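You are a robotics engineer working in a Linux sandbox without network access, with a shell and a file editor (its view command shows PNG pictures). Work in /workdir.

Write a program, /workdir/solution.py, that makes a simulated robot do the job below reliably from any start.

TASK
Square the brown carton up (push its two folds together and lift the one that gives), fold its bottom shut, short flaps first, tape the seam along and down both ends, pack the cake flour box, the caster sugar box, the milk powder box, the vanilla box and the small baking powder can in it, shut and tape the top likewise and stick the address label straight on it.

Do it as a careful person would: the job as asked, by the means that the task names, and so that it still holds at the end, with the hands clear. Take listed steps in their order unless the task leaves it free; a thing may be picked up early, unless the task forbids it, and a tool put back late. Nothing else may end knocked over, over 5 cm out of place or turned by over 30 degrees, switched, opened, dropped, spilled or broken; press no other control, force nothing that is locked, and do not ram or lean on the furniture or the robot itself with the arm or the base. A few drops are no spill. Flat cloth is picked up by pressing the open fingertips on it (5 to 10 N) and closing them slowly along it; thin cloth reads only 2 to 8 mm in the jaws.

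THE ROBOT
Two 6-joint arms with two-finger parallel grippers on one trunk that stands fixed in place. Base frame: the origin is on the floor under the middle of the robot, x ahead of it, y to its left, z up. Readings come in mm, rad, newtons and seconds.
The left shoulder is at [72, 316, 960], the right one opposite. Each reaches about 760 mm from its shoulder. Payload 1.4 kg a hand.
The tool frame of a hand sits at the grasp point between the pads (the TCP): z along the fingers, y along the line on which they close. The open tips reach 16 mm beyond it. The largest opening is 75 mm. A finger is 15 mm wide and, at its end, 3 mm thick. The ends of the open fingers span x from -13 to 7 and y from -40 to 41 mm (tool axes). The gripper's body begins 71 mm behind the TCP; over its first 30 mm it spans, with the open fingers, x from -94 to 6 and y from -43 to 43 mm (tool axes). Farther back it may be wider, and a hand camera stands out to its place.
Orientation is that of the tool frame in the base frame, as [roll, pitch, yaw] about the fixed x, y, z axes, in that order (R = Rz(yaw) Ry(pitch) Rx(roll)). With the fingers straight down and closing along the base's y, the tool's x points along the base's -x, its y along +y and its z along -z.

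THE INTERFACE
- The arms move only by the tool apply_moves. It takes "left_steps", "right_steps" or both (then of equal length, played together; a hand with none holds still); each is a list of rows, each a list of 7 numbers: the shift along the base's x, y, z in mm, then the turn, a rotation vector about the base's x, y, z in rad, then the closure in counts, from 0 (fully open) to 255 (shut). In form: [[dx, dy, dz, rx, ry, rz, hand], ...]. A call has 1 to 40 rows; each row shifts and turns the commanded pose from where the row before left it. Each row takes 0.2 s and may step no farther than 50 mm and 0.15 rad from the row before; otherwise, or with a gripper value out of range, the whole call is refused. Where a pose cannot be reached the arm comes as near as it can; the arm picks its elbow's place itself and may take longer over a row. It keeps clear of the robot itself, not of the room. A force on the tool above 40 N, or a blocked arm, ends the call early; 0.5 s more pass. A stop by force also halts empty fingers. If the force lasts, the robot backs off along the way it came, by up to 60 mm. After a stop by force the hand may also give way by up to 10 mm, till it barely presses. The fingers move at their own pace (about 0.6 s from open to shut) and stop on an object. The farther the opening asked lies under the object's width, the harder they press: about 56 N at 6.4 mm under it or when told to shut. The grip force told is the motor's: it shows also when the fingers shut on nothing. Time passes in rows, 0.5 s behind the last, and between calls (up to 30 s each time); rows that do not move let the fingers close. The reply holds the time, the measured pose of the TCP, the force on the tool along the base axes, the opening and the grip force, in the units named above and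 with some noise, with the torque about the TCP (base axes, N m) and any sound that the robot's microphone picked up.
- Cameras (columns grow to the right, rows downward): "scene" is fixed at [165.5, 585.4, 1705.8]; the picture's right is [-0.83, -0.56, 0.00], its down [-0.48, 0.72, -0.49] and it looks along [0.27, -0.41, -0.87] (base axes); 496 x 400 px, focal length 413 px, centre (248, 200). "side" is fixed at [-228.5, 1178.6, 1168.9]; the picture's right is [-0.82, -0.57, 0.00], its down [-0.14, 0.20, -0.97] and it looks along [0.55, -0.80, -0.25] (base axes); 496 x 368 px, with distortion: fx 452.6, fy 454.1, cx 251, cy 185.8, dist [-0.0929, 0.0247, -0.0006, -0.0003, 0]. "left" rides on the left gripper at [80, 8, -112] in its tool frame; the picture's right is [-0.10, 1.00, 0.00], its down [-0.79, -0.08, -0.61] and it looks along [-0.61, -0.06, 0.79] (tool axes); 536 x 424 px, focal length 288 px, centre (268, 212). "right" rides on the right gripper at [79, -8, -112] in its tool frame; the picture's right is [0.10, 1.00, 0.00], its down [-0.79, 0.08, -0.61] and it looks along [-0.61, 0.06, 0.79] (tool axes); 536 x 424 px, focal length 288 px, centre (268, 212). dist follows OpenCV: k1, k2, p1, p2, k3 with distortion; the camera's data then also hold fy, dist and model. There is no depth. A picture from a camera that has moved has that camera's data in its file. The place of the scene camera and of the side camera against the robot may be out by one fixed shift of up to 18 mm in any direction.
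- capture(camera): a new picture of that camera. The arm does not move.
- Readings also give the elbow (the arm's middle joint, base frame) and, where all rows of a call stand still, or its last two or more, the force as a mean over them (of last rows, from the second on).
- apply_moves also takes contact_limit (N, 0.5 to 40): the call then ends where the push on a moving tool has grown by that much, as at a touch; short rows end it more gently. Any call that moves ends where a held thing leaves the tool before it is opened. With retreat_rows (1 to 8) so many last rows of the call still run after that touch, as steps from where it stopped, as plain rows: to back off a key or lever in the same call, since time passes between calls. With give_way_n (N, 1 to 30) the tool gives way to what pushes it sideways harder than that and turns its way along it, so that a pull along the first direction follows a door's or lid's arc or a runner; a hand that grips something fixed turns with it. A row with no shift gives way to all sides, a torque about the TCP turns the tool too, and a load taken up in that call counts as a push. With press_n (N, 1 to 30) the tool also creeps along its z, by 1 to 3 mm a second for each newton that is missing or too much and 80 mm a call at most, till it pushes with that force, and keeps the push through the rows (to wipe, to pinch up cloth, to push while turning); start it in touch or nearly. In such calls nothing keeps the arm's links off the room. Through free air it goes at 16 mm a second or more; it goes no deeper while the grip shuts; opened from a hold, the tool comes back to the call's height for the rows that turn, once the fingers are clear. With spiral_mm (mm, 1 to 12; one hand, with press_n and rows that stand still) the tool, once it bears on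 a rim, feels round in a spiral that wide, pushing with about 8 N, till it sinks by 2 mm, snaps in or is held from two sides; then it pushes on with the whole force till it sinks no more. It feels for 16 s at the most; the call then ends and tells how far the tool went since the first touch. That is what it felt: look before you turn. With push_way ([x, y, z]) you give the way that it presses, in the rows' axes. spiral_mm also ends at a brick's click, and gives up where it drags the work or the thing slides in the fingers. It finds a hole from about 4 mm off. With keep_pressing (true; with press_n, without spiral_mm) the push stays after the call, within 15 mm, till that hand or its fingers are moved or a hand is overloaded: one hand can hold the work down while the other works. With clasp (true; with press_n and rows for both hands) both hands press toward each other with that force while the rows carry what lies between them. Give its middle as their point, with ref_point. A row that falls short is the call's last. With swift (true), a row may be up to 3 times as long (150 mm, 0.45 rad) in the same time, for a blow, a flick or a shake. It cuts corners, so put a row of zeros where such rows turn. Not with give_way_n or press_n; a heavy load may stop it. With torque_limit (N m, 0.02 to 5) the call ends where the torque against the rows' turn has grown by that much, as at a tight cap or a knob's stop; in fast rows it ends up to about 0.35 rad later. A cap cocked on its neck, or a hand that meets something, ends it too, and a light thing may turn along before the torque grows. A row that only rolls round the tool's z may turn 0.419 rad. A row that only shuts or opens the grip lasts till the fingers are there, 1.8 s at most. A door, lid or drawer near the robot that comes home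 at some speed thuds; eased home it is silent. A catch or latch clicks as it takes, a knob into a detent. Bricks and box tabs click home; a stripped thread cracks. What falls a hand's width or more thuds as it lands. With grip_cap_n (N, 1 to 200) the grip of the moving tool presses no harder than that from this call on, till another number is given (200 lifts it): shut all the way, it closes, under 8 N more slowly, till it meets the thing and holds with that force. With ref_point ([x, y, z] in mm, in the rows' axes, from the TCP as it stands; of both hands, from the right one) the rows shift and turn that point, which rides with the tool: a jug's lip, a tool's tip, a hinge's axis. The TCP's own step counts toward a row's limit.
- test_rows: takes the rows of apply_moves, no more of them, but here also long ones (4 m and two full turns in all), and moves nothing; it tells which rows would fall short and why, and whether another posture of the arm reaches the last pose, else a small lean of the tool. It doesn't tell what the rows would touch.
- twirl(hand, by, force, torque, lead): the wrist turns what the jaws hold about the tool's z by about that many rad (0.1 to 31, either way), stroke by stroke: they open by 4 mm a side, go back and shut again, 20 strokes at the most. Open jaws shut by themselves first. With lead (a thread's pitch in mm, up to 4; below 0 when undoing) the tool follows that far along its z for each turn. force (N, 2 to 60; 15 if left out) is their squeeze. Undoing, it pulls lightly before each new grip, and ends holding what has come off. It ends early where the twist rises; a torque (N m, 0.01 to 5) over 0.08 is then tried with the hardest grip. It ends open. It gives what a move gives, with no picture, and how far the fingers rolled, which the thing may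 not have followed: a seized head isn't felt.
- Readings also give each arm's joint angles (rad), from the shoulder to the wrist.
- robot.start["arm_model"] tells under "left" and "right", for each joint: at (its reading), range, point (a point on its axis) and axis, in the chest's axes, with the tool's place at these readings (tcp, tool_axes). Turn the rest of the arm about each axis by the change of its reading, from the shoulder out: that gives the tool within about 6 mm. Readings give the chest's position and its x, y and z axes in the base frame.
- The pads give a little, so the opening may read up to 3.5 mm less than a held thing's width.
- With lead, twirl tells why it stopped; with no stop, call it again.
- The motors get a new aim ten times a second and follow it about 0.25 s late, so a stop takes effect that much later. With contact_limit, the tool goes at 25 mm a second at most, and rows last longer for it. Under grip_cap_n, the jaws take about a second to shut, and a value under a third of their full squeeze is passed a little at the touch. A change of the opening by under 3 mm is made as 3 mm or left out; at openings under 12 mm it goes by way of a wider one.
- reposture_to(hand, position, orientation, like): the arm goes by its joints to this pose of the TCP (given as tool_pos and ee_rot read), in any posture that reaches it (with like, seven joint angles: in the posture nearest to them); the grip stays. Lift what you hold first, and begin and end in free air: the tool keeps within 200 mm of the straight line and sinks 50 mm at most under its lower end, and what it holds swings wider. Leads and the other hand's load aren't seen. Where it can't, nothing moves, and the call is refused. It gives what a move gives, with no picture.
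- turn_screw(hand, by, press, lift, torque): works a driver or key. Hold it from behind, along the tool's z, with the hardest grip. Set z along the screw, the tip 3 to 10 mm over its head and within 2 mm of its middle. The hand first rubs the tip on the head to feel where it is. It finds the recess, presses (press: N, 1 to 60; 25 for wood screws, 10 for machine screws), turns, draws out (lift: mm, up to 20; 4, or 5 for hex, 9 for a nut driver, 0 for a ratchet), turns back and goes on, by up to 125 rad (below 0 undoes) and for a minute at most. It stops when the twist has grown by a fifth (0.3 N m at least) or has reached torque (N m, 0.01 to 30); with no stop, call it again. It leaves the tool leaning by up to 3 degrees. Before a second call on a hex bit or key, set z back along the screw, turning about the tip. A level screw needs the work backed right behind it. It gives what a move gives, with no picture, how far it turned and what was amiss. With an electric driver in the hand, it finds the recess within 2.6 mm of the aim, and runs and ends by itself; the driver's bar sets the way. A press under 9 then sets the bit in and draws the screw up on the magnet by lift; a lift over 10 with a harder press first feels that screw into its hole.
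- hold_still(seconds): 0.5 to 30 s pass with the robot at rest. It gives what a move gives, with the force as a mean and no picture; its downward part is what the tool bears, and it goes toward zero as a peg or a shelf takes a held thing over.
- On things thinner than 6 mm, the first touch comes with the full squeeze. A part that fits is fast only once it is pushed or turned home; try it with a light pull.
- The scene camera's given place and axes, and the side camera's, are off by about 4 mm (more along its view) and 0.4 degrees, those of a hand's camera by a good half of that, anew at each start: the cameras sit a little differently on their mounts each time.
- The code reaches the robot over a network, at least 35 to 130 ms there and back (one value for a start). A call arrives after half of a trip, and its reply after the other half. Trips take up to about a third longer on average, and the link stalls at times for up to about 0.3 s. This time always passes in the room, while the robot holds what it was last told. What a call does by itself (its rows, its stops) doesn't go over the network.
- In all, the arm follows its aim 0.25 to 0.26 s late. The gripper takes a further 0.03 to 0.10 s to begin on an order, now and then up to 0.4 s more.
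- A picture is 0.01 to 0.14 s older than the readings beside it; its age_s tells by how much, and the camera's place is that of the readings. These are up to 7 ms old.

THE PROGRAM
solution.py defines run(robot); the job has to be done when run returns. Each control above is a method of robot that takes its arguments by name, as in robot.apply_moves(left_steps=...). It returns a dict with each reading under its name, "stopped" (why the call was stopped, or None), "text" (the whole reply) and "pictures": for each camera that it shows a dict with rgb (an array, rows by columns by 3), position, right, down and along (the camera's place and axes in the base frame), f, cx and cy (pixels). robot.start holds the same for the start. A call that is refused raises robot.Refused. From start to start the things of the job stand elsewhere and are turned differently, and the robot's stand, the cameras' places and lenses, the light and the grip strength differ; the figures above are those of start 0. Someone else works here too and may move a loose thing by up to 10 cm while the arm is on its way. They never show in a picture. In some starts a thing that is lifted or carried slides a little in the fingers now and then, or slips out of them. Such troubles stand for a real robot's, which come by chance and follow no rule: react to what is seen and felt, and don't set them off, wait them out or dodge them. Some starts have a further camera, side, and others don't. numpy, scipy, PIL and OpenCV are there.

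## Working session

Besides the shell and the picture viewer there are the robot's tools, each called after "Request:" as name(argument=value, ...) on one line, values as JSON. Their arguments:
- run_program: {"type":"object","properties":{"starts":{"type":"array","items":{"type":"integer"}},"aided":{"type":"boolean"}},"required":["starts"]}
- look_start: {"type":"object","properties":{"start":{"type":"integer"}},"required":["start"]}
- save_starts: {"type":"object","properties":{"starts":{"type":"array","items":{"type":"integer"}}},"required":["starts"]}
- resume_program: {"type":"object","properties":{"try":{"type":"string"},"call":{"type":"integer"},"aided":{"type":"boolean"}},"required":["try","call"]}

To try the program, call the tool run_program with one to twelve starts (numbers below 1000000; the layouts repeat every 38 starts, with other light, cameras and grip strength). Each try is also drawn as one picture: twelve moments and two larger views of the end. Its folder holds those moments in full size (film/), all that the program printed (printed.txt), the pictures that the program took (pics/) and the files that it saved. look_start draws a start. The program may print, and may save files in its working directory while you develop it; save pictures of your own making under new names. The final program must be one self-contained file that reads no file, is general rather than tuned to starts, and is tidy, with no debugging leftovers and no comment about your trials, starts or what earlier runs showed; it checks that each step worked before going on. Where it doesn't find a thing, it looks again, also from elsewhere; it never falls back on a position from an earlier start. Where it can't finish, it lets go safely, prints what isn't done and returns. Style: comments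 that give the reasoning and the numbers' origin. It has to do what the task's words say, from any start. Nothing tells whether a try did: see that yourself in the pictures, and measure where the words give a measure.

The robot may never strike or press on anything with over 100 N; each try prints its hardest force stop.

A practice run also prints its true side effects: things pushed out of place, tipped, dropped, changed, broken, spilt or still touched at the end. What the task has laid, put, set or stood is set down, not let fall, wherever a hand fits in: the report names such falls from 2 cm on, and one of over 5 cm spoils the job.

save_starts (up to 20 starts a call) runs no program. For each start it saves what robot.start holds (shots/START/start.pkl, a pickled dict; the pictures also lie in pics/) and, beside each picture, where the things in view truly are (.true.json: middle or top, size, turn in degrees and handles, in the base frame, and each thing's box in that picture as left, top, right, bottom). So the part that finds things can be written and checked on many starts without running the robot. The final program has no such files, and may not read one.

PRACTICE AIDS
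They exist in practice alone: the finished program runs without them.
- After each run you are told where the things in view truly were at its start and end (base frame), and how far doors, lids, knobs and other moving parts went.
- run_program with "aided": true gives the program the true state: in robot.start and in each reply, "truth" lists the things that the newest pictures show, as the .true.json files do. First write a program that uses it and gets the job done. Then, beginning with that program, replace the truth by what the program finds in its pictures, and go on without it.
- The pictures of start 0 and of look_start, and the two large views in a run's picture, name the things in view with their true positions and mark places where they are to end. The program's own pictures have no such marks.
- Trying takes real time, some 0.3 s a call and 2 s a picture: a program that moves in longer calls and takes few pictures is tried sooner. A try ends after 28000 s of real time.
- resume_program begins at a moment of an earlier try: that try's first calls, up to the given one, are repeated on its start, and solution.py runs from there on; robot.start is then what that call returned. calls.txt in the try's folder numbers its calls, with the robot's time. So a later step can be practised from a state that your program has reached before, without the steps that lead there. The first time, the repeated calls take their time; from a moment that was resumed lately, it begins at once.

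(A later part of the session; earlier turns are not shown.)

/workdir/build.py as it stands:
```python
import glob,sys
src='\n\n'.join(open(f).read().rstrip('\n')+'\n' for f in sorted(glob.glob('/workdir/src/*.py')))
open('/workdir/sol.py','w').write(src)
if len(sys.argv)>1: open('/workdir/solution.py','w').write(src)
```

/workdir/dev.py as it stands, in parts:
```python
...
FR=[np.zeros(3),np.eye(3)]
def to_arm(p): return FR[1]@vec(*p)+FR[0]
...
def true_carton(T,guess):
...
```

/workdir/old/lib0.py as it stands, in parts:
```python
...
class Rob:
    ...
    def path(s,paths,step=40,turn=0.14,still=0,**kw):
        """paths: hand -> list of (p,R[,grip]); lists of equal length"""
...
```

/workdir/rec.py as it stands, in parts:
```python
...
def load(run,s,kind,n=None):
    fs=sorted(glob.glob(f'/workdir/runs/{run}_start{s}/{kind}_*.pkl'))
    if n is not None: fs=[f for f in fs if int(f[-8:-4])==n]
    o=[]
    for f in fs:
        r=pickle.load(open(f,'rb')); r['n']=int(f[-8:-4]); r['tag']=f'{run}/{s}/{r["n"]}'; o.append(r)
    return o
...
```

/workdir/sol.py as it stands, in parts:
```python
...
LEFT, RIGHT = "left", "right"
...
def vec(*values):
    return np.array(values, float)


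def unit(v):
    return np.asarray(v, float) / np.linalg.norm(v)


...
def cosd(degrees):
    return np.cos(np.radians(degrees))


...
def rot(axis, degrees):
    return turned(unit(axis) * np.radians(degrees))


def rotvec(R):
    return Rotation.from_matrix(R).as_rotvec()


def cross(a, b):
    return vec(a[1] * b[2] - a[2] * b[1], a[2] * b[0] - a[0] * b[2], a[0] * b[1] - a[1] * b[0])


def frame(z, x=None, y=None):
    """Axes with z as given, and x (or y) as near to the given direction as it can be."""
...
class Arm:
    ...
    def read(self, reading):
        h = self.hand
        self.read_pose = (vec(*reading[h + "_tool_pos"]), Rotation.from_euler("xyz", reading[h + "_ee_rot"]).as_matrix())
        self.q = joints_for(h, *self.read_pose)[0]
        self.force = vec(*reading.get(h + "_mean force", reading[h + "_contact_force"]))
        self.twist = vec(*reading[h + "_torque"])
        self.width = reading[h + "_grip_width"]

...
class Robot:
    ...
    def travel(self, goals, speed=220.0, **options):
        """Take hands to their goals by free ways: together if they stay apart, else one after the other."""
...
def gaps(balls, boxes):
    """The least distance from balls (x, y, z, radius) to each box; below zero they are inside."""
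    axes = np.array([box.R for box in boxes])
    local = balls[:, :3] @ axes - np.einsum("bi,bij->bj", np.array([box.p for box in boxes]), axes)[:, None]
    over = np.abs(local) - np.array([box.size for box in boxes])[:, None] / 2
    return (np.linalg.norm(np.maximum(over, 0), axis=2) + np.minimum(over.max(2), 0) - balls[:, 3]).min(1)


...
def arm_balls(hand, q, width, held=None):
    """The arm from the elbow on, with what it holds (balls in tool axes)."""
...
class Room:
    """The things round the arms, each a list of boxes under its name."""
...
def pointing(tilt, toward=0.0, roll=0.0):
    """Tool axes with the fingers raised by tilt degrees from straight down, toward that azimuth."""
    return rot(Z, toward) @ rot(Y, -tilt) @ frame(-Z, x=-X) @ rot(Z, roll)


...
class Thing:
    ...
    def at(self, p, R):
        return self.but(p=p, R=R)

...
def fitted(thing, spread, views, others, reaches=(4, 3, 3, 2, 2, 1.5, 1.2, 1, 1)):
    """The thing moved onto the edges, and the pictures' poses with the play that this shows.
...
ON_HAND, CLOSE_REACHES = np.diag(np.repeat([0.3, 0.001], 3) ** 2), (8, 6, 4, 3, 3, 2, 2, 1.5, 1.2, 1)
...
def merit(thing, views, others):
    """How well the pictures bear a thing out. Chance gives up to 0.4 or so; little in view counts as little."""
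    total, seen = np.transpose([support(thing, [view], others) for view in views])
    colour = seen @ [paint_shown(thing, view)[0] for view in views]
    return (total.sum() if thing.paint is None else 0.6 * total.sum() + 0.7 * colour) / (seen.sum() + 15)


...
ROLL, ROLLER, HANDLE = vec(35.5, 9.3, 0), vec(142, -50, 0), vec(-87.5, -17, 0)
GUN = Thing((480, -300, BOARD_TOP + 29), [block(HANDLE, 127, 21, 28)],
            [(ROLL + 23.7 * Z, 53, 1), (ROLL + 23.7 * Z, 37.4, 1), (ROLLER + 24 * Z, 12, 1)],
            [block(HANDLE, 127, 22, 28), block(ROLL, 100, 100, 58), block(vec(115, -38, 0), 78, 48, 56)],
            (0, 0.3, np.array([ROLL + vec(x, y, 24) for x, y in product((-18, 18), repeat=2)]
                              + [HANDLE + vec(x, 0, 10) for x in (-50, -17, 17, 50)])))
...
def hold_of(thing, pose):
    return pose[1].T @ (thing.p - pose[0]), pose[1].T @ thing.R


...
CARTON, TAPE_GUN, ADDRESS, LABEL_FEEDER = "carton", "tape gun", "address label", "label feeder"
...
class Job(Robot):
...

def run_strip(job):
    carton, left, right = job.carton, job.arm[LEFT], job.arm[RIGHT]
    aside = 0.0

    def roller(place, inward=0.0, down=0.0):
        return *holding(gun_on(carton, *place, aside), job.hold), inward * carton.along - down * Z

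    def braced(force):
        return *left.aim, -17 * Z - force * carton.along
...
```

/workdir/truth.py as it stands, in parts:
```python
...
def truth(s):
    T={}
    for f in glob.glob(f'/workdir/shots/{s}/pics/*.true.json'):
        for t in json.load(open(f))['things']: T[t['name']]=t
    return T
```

```bash
cd /workdir && cat rec.py ds.py | head -60; cat > t1.py <<'E'
import pickle,glob,numpy as np,dev
from dev import *
d=pickle.load(open('runs/075_start96/shot_0667.pkl','rb'))
v=d['views'][0]
for n,t in v.truth.items(): print(n,{k:x for k,x in t.items() if k not in('name','box')})
E
OPENBLAS_NUM_THREADS=1 python3 - < t1.py | cut -c1-260; cat src/c_sight.py | sed -n 1,140p
```

```text
from ds import *
import dev
def load(run,s,kind,n=None):
    fs=sorted(glob.glob(f'/workdir/runs/{run}_start{s}/{kind}_*.pkl'))
    if n is not None: fs=[f for f in fs if int(f[-8:-4])==n]
    o=[]
    for f in fs:
        r=pickle.load(open(f,'rb')); r['n']=int(f[-8:-4]); r['tag']=f'{run}/{s}/{r["n"]}'; o.append(r)
    return o
def pic(v,things,others=[],scale=1): return np.ascontiguousarray(draw(v,things,others,scale))
import sys,glob,pickle,os,time,copy
sys.path.insert(0,'/workdir')
import numpy as np
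np.set_printoptions(precision=1,suppress=True,linewidth=190)
from sol import *
import truth as TT
STARTS=[0,1,2,4,5,6,10,16,18,29,32,36]
def raw(s,run='067'):
    st=pickle.load(open(f'/workdir/shots/{s%38}/start.pkl','rb'))
    arms={h:Arm(h,st) for h in SIDE}
    views=[pickle.load(open(f,'rb')) for f in sorted(glob.glob(f'/workdir/runs/{run}_start{s}/view_*.pkl'))[:16]]
    return arms,views
def cal(s):
    f=f'/workdir/v/cal{s}.pkl'
    if not os.path.exists(f):
        c=Calibration(*raw(s)); c.solve(); pickle.dump(c,open(f,'wb'))
    return pickle.load(open(f,'rb'))
def tr(s):
    T=TT.truth(s%38); T.update(pickle.load(open(f'/workdir/runs/067_start{s}/touch.pkl','rb'))[1]); return T
def touches(s,arms):
    o=[]
    for h,z,q,F in pickle.load(open(f'/workdir/runs/067_start{s}/touch.pkl','rb'))[0]:
        if z==-12:
            a=copy(arms[h]); a.q=q; a.push=-5*Z; o.append(min(a.point(vec(x,y,16))[2] for x in (-13,7) for y in (-3,3))-746.7)
    return np.array(o)
def ortho(v,z,x0,x1,y0,y1,res=1.0):
    xs=np.arange(x1,x0,-res); ys=np.arange(y1,y0,-res); P=np.stack([*np.meshgrid(xs,ys,indexing='ij'),np.full((len(xs),len(ys)),z)],-1)
    uv=v.project(P).astype(np.float32); im=cv2.remap(v.rgb,uv[...,0],uv[...,1],cv2.INTER_CUBIC); ok=cv2.remap(v.free.astype(np.uint8),uv[...,0],uv[...,1],cv2.INTER_NEAREST)>0
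    ok&=((P-v.p)@v.R[:,2])>0
    return im*ok[...,None],ok
def save(ims,cols,scale=1,f='/workdir/v/a.png'):
    from montage import montage
    cv2.imwrite(f,montage([np.ascontiguousarray(i[...,::-1]) for i in ims],cols,scale))
def draw(v,things,others=[],scale=1,crop=None):
    im=cv2.resize(v.rgb,None,fx=scale,fy=scale,interpolation=cv2.INTER_CUBIC)
    for t in things:
        w,px,n=Spots(t,5).seen(v,others)
        if len(w):
            off,st=nearest_edges(v,px,n,1.2); q=st*np.exp(-.5*(off/1.2)**2)
            for p,k in zip(px,q): cv2.circle(im,tuple(int(x) for x in (p+.5)*scale),1,(0,255,0) if k>.3 else (255,0,0),-1)
    return im[:int(300*scale)][::-1,::-1]
def flat(x,y,yaw):
    # middle of the flat carton; yaw of its bottom-to-top axis
    u=rot(Z,yaw)@X; R=np.column_stack([cross(Z,u),-Z,-u]); return Carton(vec(x,y,743.5+75*np.sin(np.radians(2))),R,2.0)
def az(v): return np.degrees(np.arctan2(v[1],v[0]))
class Par(Thing):
    def __init__(s,f,dims,p,R):
        Thing.__init__(s,p,*f(*dims)); s.R=R; s.f=f; s.dims=np.array(dims,float)
    def changed(s,by):
        by=np.pad(by,(0,6+len(s.dims)-len(by))); return Par(s.f,s.dims+by[6:],s.p+by[:3],turned(np.radians(by[3:6]))@s.R)
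brown carton {'centre': [376.0, 50.0, 792.0], 'size': [220.0, 101.0, 4.0], 'yaw': 97.0, 'tilt': 90, 'foot_top_z': [742.0, 843.0]}
cake flour box {'centre': [494.0, 19.0, 768.0], 'size': [110.0, 55.0, 40.0], 'yaw': 93.0, 'tilt': 4, 'foot_top_z': [743.0, 792.0]}
brown carton inside {'top': [452.0, 60.0, 748.0], 'size': [208.0, 138.0], 'yaw': 97.0}
caster sugar box {'centre': [424.0, 19.0, 764.0], 'size': [90.0, 50.0, 35.0], 'yaw': 99.0, 'tilt': 0, 'foot_top_z': [747.0, 782.0]}
milk powder box {'centre': [396.0, 119.0, 762.0], 'size': [70.0, 45.0, 30.0], 'yaw': 96.0, 'tilt': 0, 'foot_top_z': [747.0, 777.0]}
vanilla box {'centre': [470.0, 134.0, 761.0], 'size': [75.0, 30.0, 28.0], 'yaw': 100.0, 'tilt': 0, 'foot_top_z': [747.0, 775.0]}
small baking powder can {'centre': [491.0, 65.0, 804.0], 'size': [50.0, 50.0, 40.0], 'yaw': -93.0, 'tilt': 4, 'foot_top_z': [782.0, 827.0]}
address label {'centre': [320.0, -359.0, 823.0], 'size': [76.0, 114.0, 0.0], 'yaw': -90.0, 'tilt': 0, 'foot_top_z': [822.0, 824.0]}
brown carton right top flap {'centre': [442.0, 133.0, 839.0], 'handles': [[446.0, 103.0, 839.0]], 'moves': 'turns', 'axis': [0.99, 0.13, 0.0], 'pivot': [437.0, 171.0, 839.0], 'now': 90.0, 'shut_open': [90.0, 0.0]}
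brown carton right wall {'centre': [438.0, 171.0, 792.0], 'moves': 'turns', 'axis': [0.0, 0.0, -1.0], 'pivot': [363.0, 159.0, 792.0], 'now': 89.9, 'shut_open': [90.0, 0.0]}
red tape gun {'centre': [484.0, -205.0, 882.0], 'size': [307.0, 125.0, 58.0], 'yaw': 90.0, 'tilt': 92, 'foot_top_z': [719.0, 1045.0], 'handles': [[483.0, -244.0, 969.0]]}
brown carton front top flap {'centre': [414.0, 55.0, 843.0], 'handles': [[443.0, 59.0, 844.0]], 'moves': 'turns', 'axis': [-0.13, 0.99, 0.0], 'pivot': [376.0, 50.0, 843.0], 'now': 89.6, 'shut_open': [90.0, 0.0]}
brown carton back top flap {'centre': [490.0, 65.0, 843.0], 'handles': [[461.0, 61.0, 843.0]], 'moves': 'turns', 'axis': [0.13, -0.99, 0.0], 'pivot': [528.0, 70.0, 843.0], 'now': 90.3, 'shut_open': [90.0, 0.0]}
brown carton back wall {'centre': [528.0, 70.0, 792.0], 'moves': 'turns', 'axis': [0.0, 0.0, -1.0], 'pivot': [512.0, 179.0, 792.0], 'now': 90.1, 'shut_open': [90.0, 0.0]}
brown carton front bottom flap {'centre': [414.0, 55.0, 742.0], 'handles': [[448.0, 23.0, 742.0]], 'moves': 'turns', 'axis': [0.13, -0.99, 0.0], 'pivot': [376.0, 50.0, 742.0], 'now': 90.0, 'shut_open': [90.0, 0.0]}
brown carton back bottom flap {'centre': [490.0, 65.0, 742.0], 'handles': [[456.0, 96.0, 742.0]], 'moves': 'turns', 'axis': [-0.13, 0.99, 0.0], 'pivot': [528.0, 70.0, 742.0], 'now': 90.0, 'shut_open': [90.0, 0.0]}
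# ----------------------------------------------------------------------------------------------
# Seeing: a thing of known shape is laid over the pictures so that its edges fall on theirs.
# ----------------------------------------------------------------------------------------------
# The twelve edges of a unit cube: their ends, and the normals of the two faces that meet there.
CUBE_FACES = np.array([[a * u, b * v] for u, v in ((Y, Z), (Z, X), (X, Y)) for a, b in product((-1, 1), repeat=2)])
CUBE_ENDS = np.array([[(u + v + s * cross(u, v)) / 2 for s in (-1, 1)] for u, v in CUBE_FACES])


def box_edges(boxes):
    return (np.vstack([box.p + (CUBE_ENDS * box.size) @ box.R.T for box in boxes] + [np.zeros((0, 2, 3))]),
            np.vstack([CUBE_FACES @ box.R.T for box in boxes] + [np.zeros((0, 2, 3))]))


def ring_edges(middle, radius, facing):
    """A level circle as edges of some 6 mm; facing is 1 for a top's rim and -1 for a foot's."""
    count = int(radius)
    angles = np.linspace(0, 2 * np.pi, count + 1)
    out = np.column_stack([np.cos(angles), np.sin(angles), 0 * angles])
    rim = middle + radius / np.cos(np.pi / count) * out
    return np.stack([rim[:-1], rim[1:]], 1), np.stack([(out[:-1] + out[1:]) / 2, np.tile(facing * Z, (count, 1))], 1)


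class Thing:
    """A rigid thing. In its own axes: boxes and rings that show as edges, and boxes for its bulk.

    A coloured one has paint: its hue (degrees), its least saturation, and points that show them.
    """

    paint = None
    spread = (10, 10, 3, 0, 0, 6)    # how far a first guess of its figures (see changed) may be off

    def __init__(self, p, parts=(), rings=(), bulk=None, paint=None):
        self.p, self.R, self.parts, self.bulk, self.paint = vec(*p), np.eye(3), parts, bulk or parts, paint
        self.own_edges = [np.vstack(rows) for rows in zip(box_edges(parts), *(ring_edges(*ring) for ring in rings))]

    pose = property(lambda self: (self.p, self.R))

    def but(self, **changes):
        other = copy(self)
        vars(other).update(changes)
        return other

    def at(self, p, R):
        return self.but(p=p, R=R)

    def changed(self, by):
        """Shifted by the first three figures (mm) and turned by the next three (degrees)."""
        return self.at(self.p + by[:3], turned(np.radians(by[3:6])) @ self.R)

    def placed(self, boxes):
        return [Box(self.p + self.R @ box.p, self.R @ box.R, box.size) for box in boxes]

    def boxes(self):
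        return self.placed(self.bulk)

    def solids(self):
        return self.placed(self.parts)

    def edges(self):
        return self.p + self.own_edges[0] @ self.R.T, self.own_edges[1] @ self.R.T

    def variants(self):
        return [self]

    def matched(self, views, others):
        return fitted(self, self.spread, views, others)

    def refined(self, views, corrected, others):
        return self, corrected


def crossed(starts, ends, boxes):
    """Which of the straight lines from starts to ends touch one of the boxes."""
    if not boxes:
        return np.zeros(len(starts), bool)
    axes, half = np.array([box.R for box in boxes]), np.array([box.size for box in boxes])[:, None] / 2
    start, way = (starts - np.array([box.p for box in boxes])[:, None]) @ axes, (ends - starts) @ axes + 1e-9
    low, high = (-half - start) / way, (half - start) / way
    enter, leave = np.minimum(low, high).max(2), np.maximum(low, high).min(2)
    return ((enter < leave) & (leave > 0) & (enter < 1)).any(0)


class Spots:
    """Points along a thing's edges, step mm apart, but for edges that lie flush with another face."""

    def __init__(self, thing, step=8.0, only=None):
        ends, faces = thing.edges()
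        counts = np.round(np.linalg.norm(ends[:, 1] - ends[:, 0], axis=1) / step + 0.05).astype(int)
        counts = np.maximum(counts, np.linalg.norm(ends[:, 1] - ends[:, 0], axis=1) > 5)
        if only is not None:
            counts *= np.isin(np.arange(len(counts)), only)
        edge = np.repeat(np.arange(len(counts)), counts)
        share = (np.arange(len(edge)) - (np.cumsum(counts) - counts)[edge] + 0.5) / counts[edge]
        points, self.solids = ends[edge, 0] + share[:, None] * (ends[edge, 1] - ends[edge, 0]), thing.solids()
        beyond = [points + 1.2 * faces[edge, k] - 0.6 * faces[edge, 1 - k] for k in (0, 1)]
        kept = ~(crossed(beyond[0], beyond[0], self.solids) | crossed(beyond[1], beyond[1], self.solids))
        self.edge, self.share, self.points, self.faces = edge[kept], share[kept, None], points[kept], faces[edge[kept]]
        self.along = ends[self.edge, 1] - ends[self.edge, 0]
        self.along /= np.linalg.norm(self.along, axis=1, keepdims=True)

    def on(self, thing):
        """The same points, on the thing as changed."""
        ends = thing.edges()[0][self.edge]
        return ends[:, 0] + self.share * (ends[:, 1] - ends[:, 0])

    def unhidden(self, view, others):
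        facing = np.einsum("nki,ni->nk", self.faces, view.p - self.points).max(1) > 0
        return facing & ~crossed(self.points + 0.4 * self.faces.sum(1), view.p, self.solids + others)

    def seen(self, view, others):
        """The numbers of the points that a picture shows, their pixels, and the edges' normals there."""
        pixels = view.project(self.points)
        which = np.flatnonzero(view.shows(pixels) & self.unhidden(view, others))
        along = view.project(self.points[which] + self.along[which]) - pixels[which]
        return which, pixels[which], along[:, ::-1] * [-1, 1] / (np.linalg.norm(along, axis=1, keepdims=True) + 1e-9)


def edge_strength(gradients, normals):
    """How clear an edge with these normals is (0 to 1); the table's grain makes about 0.02 a pixel."""
    x, y = normals[..., :1], normals[..., 1:]
    across, along = gradients[..., :3] * x + gradients[..., 3:] * y, gradients[..., 3:] * x - gradients[..., :3] * y
    steep = np.maximum(np.linalg.norm(across, axis=-1) - 1.5 * np.linalg.norm(along, axis=-1), 0)
    return steep / (steep + 0.035)


def nearest_edges(view, pixels, normals, reach):
    """For each pixel, how far along its normal the likeliest edge within about reach lies, and its strength."""
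    offsets = np.arange(-np.ceil(2 * reach) - 1, np.ceil(2 * reach) + 1.1, 0.5 if reach < 2 else 1)
    lines, along = pixels[:, None] + offsets[:, None] * normals[:, None], normals[:, None, ::-1] * [-1, 1]
    strength = edge_strength(sum(view.gradients_at(lines + k * along) for k in (-2, 0, 2)) / 3, normals[:, None])
    before, here, after = strength[:, :-2], strength[:, 1:-1], strength[:, 2:]
    peaks = here * (here >= before) * (here > after)
    best = np.arange(len(pixels)), (peaks * np.exp(-0.5 * (offsets[1:-1] / reach) ** 2)).argmax(1)
    between_steps = (after - before)[best] / np.maximum(2 * (2 * here - before - after)[best], 1e-6)
    return offsets[1:-1][best[1]] + np.clip(between_steps, -0.5, 0.5) * (offsets[1] - offsets[0]), peaks[best]


def support(thing, views, others, only=None, reach=1.2):
    """The summed strength of the pictures' edges that lie on the thing's, and the number of points seen."""
    spots, total, count = Spots(thing, only=only), 0.0, 0
```

```bash
cd /workdir && cat > t1.py <<'E'
import pickle,glob,numpy as np,dev,sol
from dev import *
def true_gun(t):
    c=to_arm(t['centre']); h=to_arm(t['handles'][0])-c; u=unit(h)
    e1=unit(cross(u,Z)); e2=cross(e1,u)
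    best=None
    s=np.clip(cosd(t['tilt'])/e2[2],-1,1)
    n=e2*s+e1*np.sqrt(1-s*s)
    if n[0]>0: n=e2*s-e1*np.sqrt(1-s*s)
    a=np.degrees(np.arctan2(HANDLE[1],-94))
    x=rot(n,-a)@u
    return GUN.at(c,frame(n,x=x)),np.linalg.norm(h)
for f in sorted(glob.glob('runs/075_start*/shot_*.pkl')):
    d=pickle.load(open(f,'rb'))
    if not d['where'].startswith('measure_hold'): continue
    v=d['views'][0]; dev.FR[:]=d['frame']; t=v.truth.get('red tape gun')
    if not t or t['tilt']<60: continue
    c=d['things'][CARTON]; tc=true_carton(v.truth,c)
    if tc is None: print(f,'no carton'); continue
    g,l=true_gun(t); ro=g.p+g.R@ROLLER
    (v.p,v.R),v.doubt=hold_of(v,v.tool),ON_HAND
    v.free=v.free
    p,R=v.hold
    for slips in ([(0, 0)], product((0, 10, 20, -10), (0, 10, 20, -10))):
        guesses = [GUN.at(rot(Y, -droop) @ p + slide * X, rot(Y, -droop) @ R) for slide, droop in slips]
        fits = [fitted(guess, (4, 1.5, 4, 1, 3, 0.3), [v], [], CLOSE_REACHES) for guess in guesses]
        gun, views = max(fits, key=lambda fit: merit(*fit, []))
        if merit(gun, views, []) > 0.33: break
    def loc(c,p): return (p-c.top)@np.column_stack([c.along,c.away,Z])
    est=loc(c,v.tool[0]+v.tool[1]@(gun.p+gun.R@ROLLER)); tru=loc(tc,ro); old=loc(c,v.tool[0]+v.tool[1]@(p+R@ROLLER))
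    ge=v.tool[1]@gun.R
    print(f[13:-4],'true',tru,'est-true',est-tru,'prior-true',old-tru,'carton part',loc(c,ro)-tru,'rot',np.degrees(rotvec(ge@g.R.T))@np.column_stack([c.along,c.away,Z]))
E
OPENBLAS_NUM_THREADS=1 python3 - < t1.py | sed 's/  */ /g; s/\[ /[/g'
```

```text
t101/shot_0207 true [-152.3 -2. -60.4] est-true [-1.3 -2.5 2.9] prior-true [0.3 -3.4 0.5] carton part [0.1 -2.1 3.5] rot [-0.6 0.8 0.7]
t101/shot_0286 true [-154.2 8.4 -55.4] est-true [-0.1 -5.6 2.2] prior-true [1.9 -6.1 -0.2] carton part [0.7 -2.8 2.2] rot [-0.5 0.9 1.9]
t106/shot_0199 true [-149. -5.8 -59.1] est-true [1. 0.5 -2.1] prior-true [-0.9 -1.9 -4.3] carton part [3.2 -2.6 2.5] rot [0. 1. -1.1]
t106/shot_0258 true [-146.3 -4.7 -56.5] est-true [-2. -0.3 -1.7] prior-true [-3.9 -1.6 -2.7] carton part [0.5 -1.6 2.6] rot [0.4 0.7 -0.3]
t106/shot_0317 true [-143.2 -3.2 -52.9] est-true [-3.6 -1.8 -3.8] prior-true [-5.4 -5.1 -6.4] carton part [0.4 -2.3 2.4] rot [-0.1 0.4 0.2]
t111/shot_0179 true [-139.9 0.5 -58.9] est-true [-3.1 -1.8 -1.7] prior-true [-8.2 -6.5 0.3] carton part [0.9 -3.5 3.2] rot [-0.7 0.7 0. ]
t111/shot_0236 true [-144.7 -0.6 -53. ] est-true [-3.9 -3.8 -3.8] prior-true [-5.7 -4.3 -4.5] carton part [0.8 -5.7 3.5] rot [0.3 -0.1 -0.6]
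t111/shot_0293 true [-145.5 2.1 -53. ] est-true [-3.9 -3.1 -3.1] prior-true [-6.5 -3.8 -3.9] carton part [0.8 -4.9 3.3] rot [-0.4 0.1 0.4]
t76/shot_0205 true [-145.8 -0.4 -50.8] est-true [-4.2 -2.8 -0.6] prior-true [-3.4 -4.5 -3.3] carton part [-1.1 -1.8 1.8] rot [0.2 -0.1 0.2]
t76/shot_0261 true [-154.6 7. -45.6] est-true [-1.6 -3.3 -1.2] prior-true [4.7 -11.8 -5.6] carton part [0.6 -2.5 0.3] rot [-0.3 0.5 0.7]
t76/shot_0318 true [-155.3 1.6 -46.6] est-true [-0.4 -0.4 -0.8] prior-true [6.3 -6.9 -5.3] carton part [0.7 -2. -0. ] rot [0.5 0.8 -1.2]
t76/shot_0397 true [-153.2 1.2 -59.1] est-true [-2.7 -2.6 0.6] prior-true [4.7 -10.2 -4.5] carton part [-0.1 -2.6 1.6] rot [-0.3 0.3 0.2]
t96/shot_0234 true [-156.6 -3.8 -47.4] est-true [1.8 1.1 -5.3] prior-true [2.6 -0. -6.7] carton part [4.1 -3.7 2.3] rot [0.7 0.6 -2.1]
t96/shot_0345 true [-155.3 -0.4 -50.7] est-true [2.6 -1.9 -5.2] prior-true [3.6 -1.6 -5.8] carton part [3.4 -4.7 2.2] rot [0.3 0.5 -1. ]
t96/shot_0667 true [-146.2 9.9 -53.5] est-true [-0.8 7. -8.2] prior-true [-3.4 -13.5 -5.3] carton part [-0.1 1.6 -0.9] rot [-1.6 0.1 -1.1]
t96/shot_0727 true [-150.8 -7.3 -51. ] est-true [0.2 3.4 -6.1] prior-true [1.7 3.2 -6.8] carton part [-0.1 -3. 1.3] rot [0.5 0.4 -2.5]
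t96/shot_0786 true [-147.6 9.5 -47.3] est-true [0.9 -0.8 -6.7] prior-true [-0.6 -15.4 -5.2] carton part [1.6 -3.7 2.8] rot [1.1 -0. -1. ]
```

```bash
cd /workdir; for s in 76 101 106 111; do echo == $s; grep -E "run_strip:(15|16|18|20|28)" runs/075_start$s/moves.txt | sed 's/  */ /g; s/\[ /[/g; s/ l\[.*//; s/run_strip//; s/ w2.*//; s/ r\[[-0-9 ]*\]//g' | awk '{printf "%s; ", $0} END {print ""}' | sed 's/! [0-9]* :[0-9]* heard://g' | cut -c1-1300; done
```

```text
== 76
208 :15 e[-1 -5 -12] F[6 -7 -6];   rip; 209 :16 e[-2 -4 -15] F[3 -7 -8];   rip; 211 :18 e[2 -1 5] F[0 0 0]; 212 :20 e[3 -2 3] F[-1 -1 2];   rip; 213 :28 e[2 -1 3] F[4 0 5];   rip; 214 :28 e[0 -1 2] F[-2 -4 2];   rip; 217 :28 e[-2 4 3] F[-2 -3 2]; 263 :15 e[-2 -3 -8] F[7 -7 -5];   rip; 264 :16 e[-3 -3 -11] F[3 -7 -8];   rip; 266 :18 e[-2 -3 4] F[0 0 -2]; 267 :20 e[0 -4 1] F[-1 0 2];   rip; 268 :28 e[-2 -3 2] F[2 0 5];   rip; 269 :28 e[-3 -2 1] F[-2 -3 2];   rip; 272 :28 e[-4 1 2] F[-3 -4 2];   rip; 322 :15 e[-1 -2 0] F[6 -7 -5];   rip; 323 :16 e[-2 -3 -4] F[3 -7 -9]; 325 :18 e[-3 -2 10] F[1 -1 -1];   rip; 326 :20 e[-6 -5 1] F[-2 -1 1];   rip; 327 :28 e[-5 -4 1] F[-2 -3 3];   rip; 328 :28 e[-6 -7 1] F[-2 -4 4];   rip; 331 :28 e[-6 -1 2] F[-3 -3 2]; 401 :15 e[-2 -3 -2] F[6 -8 -6];   rip; 402 :16 e[-2 -2 -5] F[1 -8 -8]; 404 :18 e[-4 -1 7] F[1 0 -1];   rip; 405 :20 e[-4 -2 3] F[-2 -1 1];   rip; 406 :28 e[-4 -5 4] F[-2 -3 4];   rip; 407 :28 e[-4 -5 3] F[-2 -4 2];   rip; 410 :28 e[-6 -1 4] F[-2 -5 2]; 
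== 101
  rip; 211 :15 e[-2 -1 2] F[7 -6 -6];   rip; 212 :16 e[-3 -1 -2] F[2 -6 -8]; 214 :18 e[-2 -1 12] F[1 0 -1];   rip; 215 :20 e[-6 -4 3] F[-2 -1 1];   rip; 216 :28 e[-5 -5 2] F[-3 -4 3];   rip; 217 :28 e[-6 -6 3] F[-2 -4 2];   rip; 220 :28 e[-8 -2 3] F[-2 -4 2];   rip; 290 :15 e[-1 0 1] F[5 -7 -6];   rip; 291 :16 e[-3 0 1] F[2 -8 -9]; 293 :18 e[0 3 11] F[0 0 -1];   rip; 294 :20 e[1 4 8] F[0 -1 2];   rip; 295 :28 e[0 3 8] F[-1 -3 4];   rip; 296 :28 e[0 4 8] F[-1 -4 3];   rip; 299 :28 e[-2 6 9] F[-1 -4 2]; 
== 106
  rip; 203 :15 e[-2 -1 2] F[5 -7 -6];   rip; 204 :16 e[-4 -2 -1] F[2 -8 -7]; 206 :18 e[-4 -3 9] F[-1 0 -2];   rip; 207 :20 e[-8 -6 0] F[-2 -1 1];   rip; 208 :28 e[-8 -3 1] F[-3 -3 3];   rip; 209 :28 e[-7 -3 1] F[-2 -4 3];   rip; 212 :28 e[-7 2 2] F[-2 -3 2];   rip; 262 :15 e[0 -3 2] F[5 -7 -6];   rip; 263 :16 e[-3 -4 -3] F[3 -8 -8]; 265 :18 e[-2 -5 5] F[0 0 -1];   rip; 266 :20 e[-5 -8 -1] F[-2 -1 0];   rip; 267 :28 e[-5 -5 0] F[-2 -3 4];   rip; 268 :28 e[-6 -6 0] F[-2 -3 3];   rip; 271 :28 e[-7 1 0] F[-2 -4 2];   rip; 321 :15 e[0 -3 0] F[5 -8 -5];   rip; 322 :16 e[-1 -3 -4] F[2 -7 -7]; 324 :18 e[-2 -4 7] F[-1 -1 -2];   rip; 325 :20 e[-4 -7 -1] F[-2 -1 1];   rip; 326 :28 e[-6 -4 0] F[-3 -3 3];   rip; 327 :28 e[-5 -5 0] F[-3 -3 3];   rip; 330 :28 e[-6 -1 1] F[-2 -4 2]; 
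== 111
  rip; 183 :15 e[2 -7 0] F[6 -7 -5];   rip; 184 :16 e[-1 -7 -3] F[4 -8 -8];   rip; 186 :18 e[-2 -5 8] F[0 0 -1]; 187 :20 e[-2 -4 5] F[-2 -2 2];   rip; 188 :28 e[-1 -1 6] F[-2 -3 4];   rip; 189 :28 e[-3 0 7] F[-1 -4 3];   rip; 192 :28 e[-6 6 7] F[-1 -3 2];   rip; 240 :15 e[0 -3 4] F[6 -7 -6];   rip; 241 :16 e[-3 -3 1] F[4 -7 -9]; 243 :18 e[-3 -3 9] F[1 -1 0];   rip; 244 :20 e[-6 -6 0] F[-1 -1 1];   rip; 245 :28 e[-6 -3 1] F[-2 -3 3];   rip; 246 :28 e[-4 -5 2] F[-2 -3 2];   rip; 249 :28 e[-7 1 3] F[-1 -4 2];   rip; 297 :15 e[-4 -3 1] F[6 -7 -5];   rip; 298 :16 e[-5 -3 -1] F[3 -7 -8]; 300 :18 e[-3 -5 7] F[1 1 -1];   rip; 301 :20 e[-2 -6 2] F[-2 -2 1];   rip; 302 :28 e[-2 -5 3] F[-2 -3 3];   rip; 303 :28 e[-3 -6 4] F[-2 -4 3];   rip; 306 :28 e[-7 1 5] F[-1 -4 1]; 
```

```bash
cd /workdir && grep -E "^(6[0-9]|70) " runs/075_start91/moves.txt | sed 's/  */ /g; s/\[ /[/g' | cut -c1-170; cat > t1.py <<'E'
import pickle,glob,numpy as np,dev,sol
from dev import *
room=Room(); beam=room.things['robot']
for s in (91,76,81,86,96,101,106,111):
    L=pickle.load(open(f'runs/075_start{s}/lag.pkl','rb'))
    o=[]
    for l in L:
        if l['where'].startswith('open_folds') or l['where'].startswith('go:'):
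            g=[gaps(arm_balls(l['hand'],q,0),beam)[0] for q in l['rows']]
            o.append((min(g),l['n'],l['hand'],gaps(arm_balls(l['hand'],l['q'],0),beam)[0]))
    o.sort(); print(s,[(round(a),n,h[0],round(b)) for a,n,h,b in o[:4]])
L=pickle.load(open(f'runs/075_start91/lag.pkl','rb'))
for l in L:
    if l['n'] in(68,69,70) and l['hand']==LEFT:
        b=arm_balls(LEFT,l['rows'][0],0); g=[gaps(x[None],beam)[0] for x in b]; k=np.argmin(g); print(l['n'],np.degrees(l['rows'][0]),np.degrees(l['q']),b[k],k,len(b),g[k])
E
OPENBLAS_NUM_THREADS=1 python3 - < t1.py
```

```text
60 open_folds:35 r[343 -114 746] e[0 -9 -3] r[-1 0 -2] F[0 -4 2] w8.0
61 open_folds:35 r[343 -114 746] e[0 -9 -3] r[-1 0 -2] F[0 -4 2] w8.0
62 open_folds:35 r[341 -111 746] e[-2 -6 -3] r[-1 0 -1] F[1 0 -2] w8.0
63 open_folds:35 r[338 -106 746] e[-3 -4 -2] r[0 1 -1] F[2 0 -1] w8.0
64 open_folds:35 r[336 -102 746] e[-2 -5 -3] r[-1 1 -1] F[0 -2 0] w8.0
65 open_folds:35 r[336 -101 746] e[-1 -8 -2] r[-1 0 -1] F[1 -3 3] w8.0
66 open_folds:35 r[336 -101 746] e[0 -9 -2] r[-1 0 -1] F[-1 -4 3] w8.0
67 open_folds:39 l[352 267 743] e[-1 -1 2] r[0 -1 0] F[0 5 2] w0.0 r[335 -99 745] e[-1 2 3] r[1 0 0] F[-1 -3 5] w7.6
68 open_folds:39 l[351 267 742] e[-1 0 1] r[0 -1 0] F[1 9 4] w0.0 r[335 -100 745] e[-1 1 2] r[1 0 0] F[0 -7 -3] w7.6
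69 open_folds:48 l[347 262 743] e[-3 -6 2] r[-2 0 -1] F[0 13 0] w0.0 r[334 -94 754] e[-2 5 3] r[1 0 1] F[1 -15 -5] w6.8
70 relax:2 l[349 264 743] e[0 0 0] r[0 0 0] F[1 14 2] w0.0 r[334 -91 757] e[0 0 0] r[0 0 0] F[1 -14 -4] w6.8
91 [(-26, 69, 'l', 10), (-11, 68, 'l', 12), (-2, 67, 'r', -1), (-1, 69, 'r', -1)]
76 [(82, 58, 'r', 91), (85, 57, 'r', 93), (85, 59, 'r', 87), (85, 51, 'r', 87)]
81 [(64, 58, 'r', 74), (65, 60, 'r', 69), (67, 69, 'r', 71), (68, 59, 'r', 69)]
86 [(107, 64, 'r', 130), (109, 65, 'r', 130), (116, 49, 'l', 118), (118, 63, 'r', 131)]
96 [(6, 79, 'r', 12), (10, 80, 'r', 12), (10, 57, 'r', 16), (12, 77, 'r', 11)]
101 [(21, 73, 'r', 31), (24, 74, 'r', 27), (27, 66, 'r', 27), (28, 75, 'r', 27)]
106 [(13, 57, 'r', 16), (13, 56, 'r', 15), (14, 51, 'r', 10), (18, 52, 'r', 17)]
111 [(50, 56, 'l', 58), (51, 50, 'l', 52), (52, 52, 'l', 59), (54, 58, 'l', 56)]
68 [-15.5  33.4 161.4 -53.7  43.1  14.3] [-17.7  32.8 160.3 -57.5  50.   12. ] [185.6 274.5 794.2  21. ] 193 207 -11.35261240714965
69 [-14.2  34.  162.3 -52.2  36.9  15.7] [-17.5  32.8 160.6 -57.4  49.9  12.1] [170.6 266.4 803.1  21. ] 193 207 -26.369296593400918
70 [-17.4  33.1 161.2 -56.3  48.7  12.6] [-17.5  32.8 160.6 -57.9  50.4  12.1] [198.1 285.6 785.9  21. ] 193 207 1.2731818567717141
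```

```bash
cd /workdir && grep -h -r -E "out of reach" runs/*/log.txt runs/*/printed.txt 2>/dev/null | cut -c1-420 | sed 's/^ *! [0-9]* [a-z_:0-9]* //' | awk '!s[substr($0,60,60)]++' | tail -12; sed -n 68,72p runs/075_start91/calls.txt | cut -c1-300; grep -E "^45[0-8] " runs/075_start101/moves.txt | sed 's/  */ /g; s/\[ /[/g' | cut -c1-170
```

```text
right hand out of reach, approached as far as the arm can: row 1 (row 1: the arm would meet the robot's body; short by 36.0 mm and 0.105 rad) | stops so far: 1
right hand out of reach, approached as far as the arm can: row 2 (row 2: the arm would meet the robot's body; short by 13.0 mm and 0.017 rad) | stops so far: 2, the hardest at 52 N
left hand out of reach, approached as far as the arm can: row 3 (row 3: the arm would meet the robot's body; short by 20.0 mm and 0.017 rad)
left hand out of reach, approached as far as the arm can: row 2 (row 2: the arm would meet the other arm; short by 42.0 mm and 0.122 rad)
right hand out of reach, approached as far as the arm can: row 1 (row 1: the arm would meet the other arm; short by 5.0 mm and 0.0 rad)
right hand out of reach, approached as far as the arm can: row 11 (row 11: the arm would meet the other arm; short by 5.0 mm and 0.017 rad)
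right hand out of reach, approached as far as the arm can: row 1 (row 1: the arm would meet the other arm; short by 7.0 mm and 0.035 rad)
right hand out of reach, approached as far as the arm can: row 5 (row 5: the arm would meet the other arm; short by 11.0 mm and 0.0 rad) | the left forearm leant on something, up to 4 N | heard: rip
right hand out of reach, approached as far as the arm can: row 1 (row 1: joint 4 at its end (1 is at the shoulder); short by 17.0 mm and 0.07 rad) | stops so far: 1, the hardest at 42 N
left hand out of reach, approached as far as the arm can: row 1 (row 1: the arm can't take that pose from this posture; short by 0.0 mm and 0.052 rad)
left hand out of reach, approached as far as the arm can: row 1 (row 1: the arm would meet the robot's body; short by 12.0 mm and 0.052 rad)
68 129.9 s apply_moves
69 130.9 s apply_moves
70 131.8 s apply_moves
71 131.9 s capture
450 pack:21 l[381 72 961] e[2 -2 5] r[-1 -1 1] F[-1 0 0] w29.3
454 pack:23 l[408 94 803] e[-7 6 1] r[1 2 0] F[-2 1 5] w29.3
456 pack:25 l[434 84 795] e[13 -6 19] r[-1 -4 -1] F[-7 3 15] w29.3
458 relax:2 l[446 81 790] e[0 0 0] r[0 0 0] F[1 -1 0] w39.1 r[337 -477 977] e[0 0 0] r[0 0 0] F[0 1 0] w0.0
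```

```bash
cd /workdir && cat stub.sh; cat > solution.py <<'E'
import sys; sys.path.insert(0,'/workdir')
from sol import *
def run(robot):
    job=Job(robot); a=job.arm[LEFT]
    def go(rows,**k):
        r=robot.apply_moves(left_steps=rows,**k); a.read(r)
        print(np.round(a.read_pose[0]),np.round(np.degrees(a.q)),r['stopped'],[l for l in r['text'].split('\n') if not l.startswith(('clock','left_','right_','chest'))])
        return r
    job.travel({LEFT:(vec(300,300,800),pointing(0,0))},wait=2)
    r=go([[0,0,0,0,0,0,255]]); print(list(r))
    go([[-25,0,0,0,0,0,255]]*3)
    go([[0,0,0,0,0,0,255]]*2)
    go([[25,0,0,0,0,0,255]]*3)
    go([[0,0,0,0,0,0,255]]*2)
    job2=None
    go([[40,0,0,0,0,0,255]]*4)
    go([[40,0,0,0,0,0,255]]*5)
    go([[0,0,0,0,0,0,255]]*2)
    go([[-40,0,0,0,0,0,255]]*5)
E
```

```text
cd /workdir; python3 build.py
cat > solution.py <<E
import sys; sys.path.insert(0,'/workdir')
from dev import *
def run(robot): main(robot,$1)
E
python3 -c "import solution" && echo ok
```

Request:
run_program(starts=[0], aided=true)

```text
start 0: the program ran to its end; ended at 16 s after 10 calls; force stops 0; side effects: none; picture: runs/076_start0/film.png
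truly, at the start (base frame, mm): brown carton middle [504.0, 95.0, 742.0], turned -100.0 degrees; cake flour box middle [463.0, 543.0, 764.0], turned 18.0 degrees; brown carton inside top [460.0, 103.0, 818.0], turned -100.0 degrees; caster sugar box middle [489.0, 463.0, 761.0], turned 18.0 degrees; milk powder box middle [470.0, 376.0, 759.0], turned 18.0 degrees; vanilla box middle [496.0, 313.0, 758.0], turned 18.0 degrees; small baking powder can middle [579.0, 376.0, 764.0], turned 18.0 degrees; address label middle [480.0, -429.0, 823.0], turned -81.0 degrees; label feeder middle [506.0, -425.0, 785.0], turned -81.0 degrees; tape board middle [553.0, -344.0, 744.0], turned -81.0 degrees; red tape gun middle [544.0, -269.0, 777.0], turned 9.0 degrees; brown carton right bottom flap middle [388.0, -72.0, 744.0], turned to -0.0 degrees (shut 90.0, open 0.0); brown carton right wall middle [471.0, -87.0, 744.0], turned to 2.0 degrees (shut 90.0, open 0.0); brown carton back bottom flap middle [390.0, -37.0, 751.0], turned to 0.0 degrees (shut 90.0, open 0.0); white goods tray middle [497.0, 439.0, 746.0], turned 18.0 degrees; brown carton back wall middle [478.0, -53.0, 751.0], turned to 178.0 degrees (shut 90.0, open 0.0)
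truly, at the end (base frame, mm): brown carton middle [504.0, 95.0, 742.0], turned -100.0 degrees; cake flour box middle [463.0, 544.0, 764.0], turned 18.0 degrees; brown carton inside top [460.0, 103.0, 818.0], turned -100.0 degrees; caster sugar box middle [489.0, 463.0, 761.0], turned 18.0 degrees; milk powder box middle [470.0, 376.0, 759.0], turned 18.0 degrees; vanilla box middle [489.0, 318.0, 758.0], turned 11.0 degrees; small baking powder can middle [579.0, 376.0, 764.0], turned 18.0 degrees; address label middle [480.0, -429.0, 823.0], turned -81.0 degrees; brown carton left bottom flap middle [427.0, 145.0, 748.0], turned to 0.0 degrees (shut 90.0, open 0.0); brown carton front bottom flap middle [417.0, 111.0, 742.0], turned to 0.0 degrees (shut 90.0, open 0.0); white goods tray middle [497.0, 439.0, 746.0], turned 18.0 degrees; brown carton left wall middle [510.0, 130.0, 748.0], turned to 2.0 degrees (shut 90.0, open 0.0); label feeder middle [506.0, -425.0, 785.0], turned -81.0 degrees; brown carton left top flap middle [594.0, 114.0, 748.0], turned to 0.0 degrees (shut 90.0, open 0.0); tape board middle [553.0, -344.0, 744.0], turned -81.0 degrees; brown carton front top flap middle [592.0, 79.0, 742.0], turned to 0.0 degrees (shut 90.0, open 0.0)
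truly, parts that move: brown carton right bottom flap turns from 90 (shut) to 0 (open) degrees: -0 at the start, -0 to -0 on the way, -0 at the end; brown carton right wall turns from 90 (shut) to 0 (open) degrees: 2 at the start, 2 to 2 on the way, 2 at the end; brown carton back bottom flap turns from 90 (shut) to 0 (open) degrees: 0 at the start, 0 to 0 on the way, 0 at the end; brown carton back wall turns from 90 (shut) to 0 (open) degrees: 178 at the start, 178 to 178 on the way, 178 at the end; brown carton left bottom flap turns from 90 (shut) to 0 (open) degrees: 0 at the start, 0 to 0 on the way, 0 at the end; brown carton front bottom flap turns from 90 (shut) to 0 (open) degrees: 0 at the start, 0 to 0 on the way, 0 at the end; brown carton left wall turns from 90 (shut) to 0 (open) degrees: 2 at the start, 2 to 2 on the way, 2 at the end; brown carton left top flap turns from 90 (shut) to 0 (open) degrees: 0 at the start, 0 to 0 on the way, 0 at the end
[302. 298. 801.] [ -0.  17. 129.  33.  89.   0.] None ["left joints allow a turn about the tool's z of: [2.094, -2.094]"]
['stopped', 'text', 'clock', 'left_tool_pos', 'left_ee_rot', 'left_contact_force', 'left_mean force', 'left_torque', 'left_grip_width', 'left_grip_force', 'left_joint angles', 'left_elbow', 'right_tool_pos', 'right_ee_rot', 'right_contact_force', 'right_mean force', 'right_torque', 'right_grip_width', 'right_grip_force', 'right_joint angles', 'right_elbow', "left joints allow a turn about the tool's z of", 'chest position', 'chest axes', 'truth', 'pictures']
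[219. 297. 796.] [  0.   5. 147.  30.  89.   0.] None ["left joints allow a turn about the tool's z of: [1.92, -1.745]"]
[221. 297. 795.] [  0.   5. 147.  29.  89.   0.] None ["left joints allow a turn about the tool's z of: [1.92, -1.745]"]
[298. 297. 796.] [  0.  17. 131.  31.  89.   0.] None ["left joints allow a turn about the tool's z of: [2.094, -2.094]"]
[295. 297. 796.] [  0.  17. 131.  32.  89.   0.] None ["left joints allow a turn about the tool's z of: [2.094, -2.094]"]
[464. 298. 800.] [-0. 45. 83. 49. 89.  0.] None ["left joints allow a turn about the tool's z of: [2.094, -2.094]"]
[549. 298. 802.] [-0. 80. 16. 84. 89.  0.] None ['left hand out of reach, approached as far as the arm can: row 3 (row 3: joint 4 at its end (1 is at the shoulder); short by 32.0 mm and 0.0 rad)', "left joints allow a turn about the tool's z of: [0.175, -0.175]"]
[548. 298. 802.] [ 0. 81. 14. 85. 89.  0.] None ["left joints allow a turn about the tool's z of: [2.094, -2.094]"]
[341. 294. 793.] [  1.  28. 115.  39.  89.   1.] None ["left joints allow a turn about the tool's z of: [2.094, -2.094]"]
```

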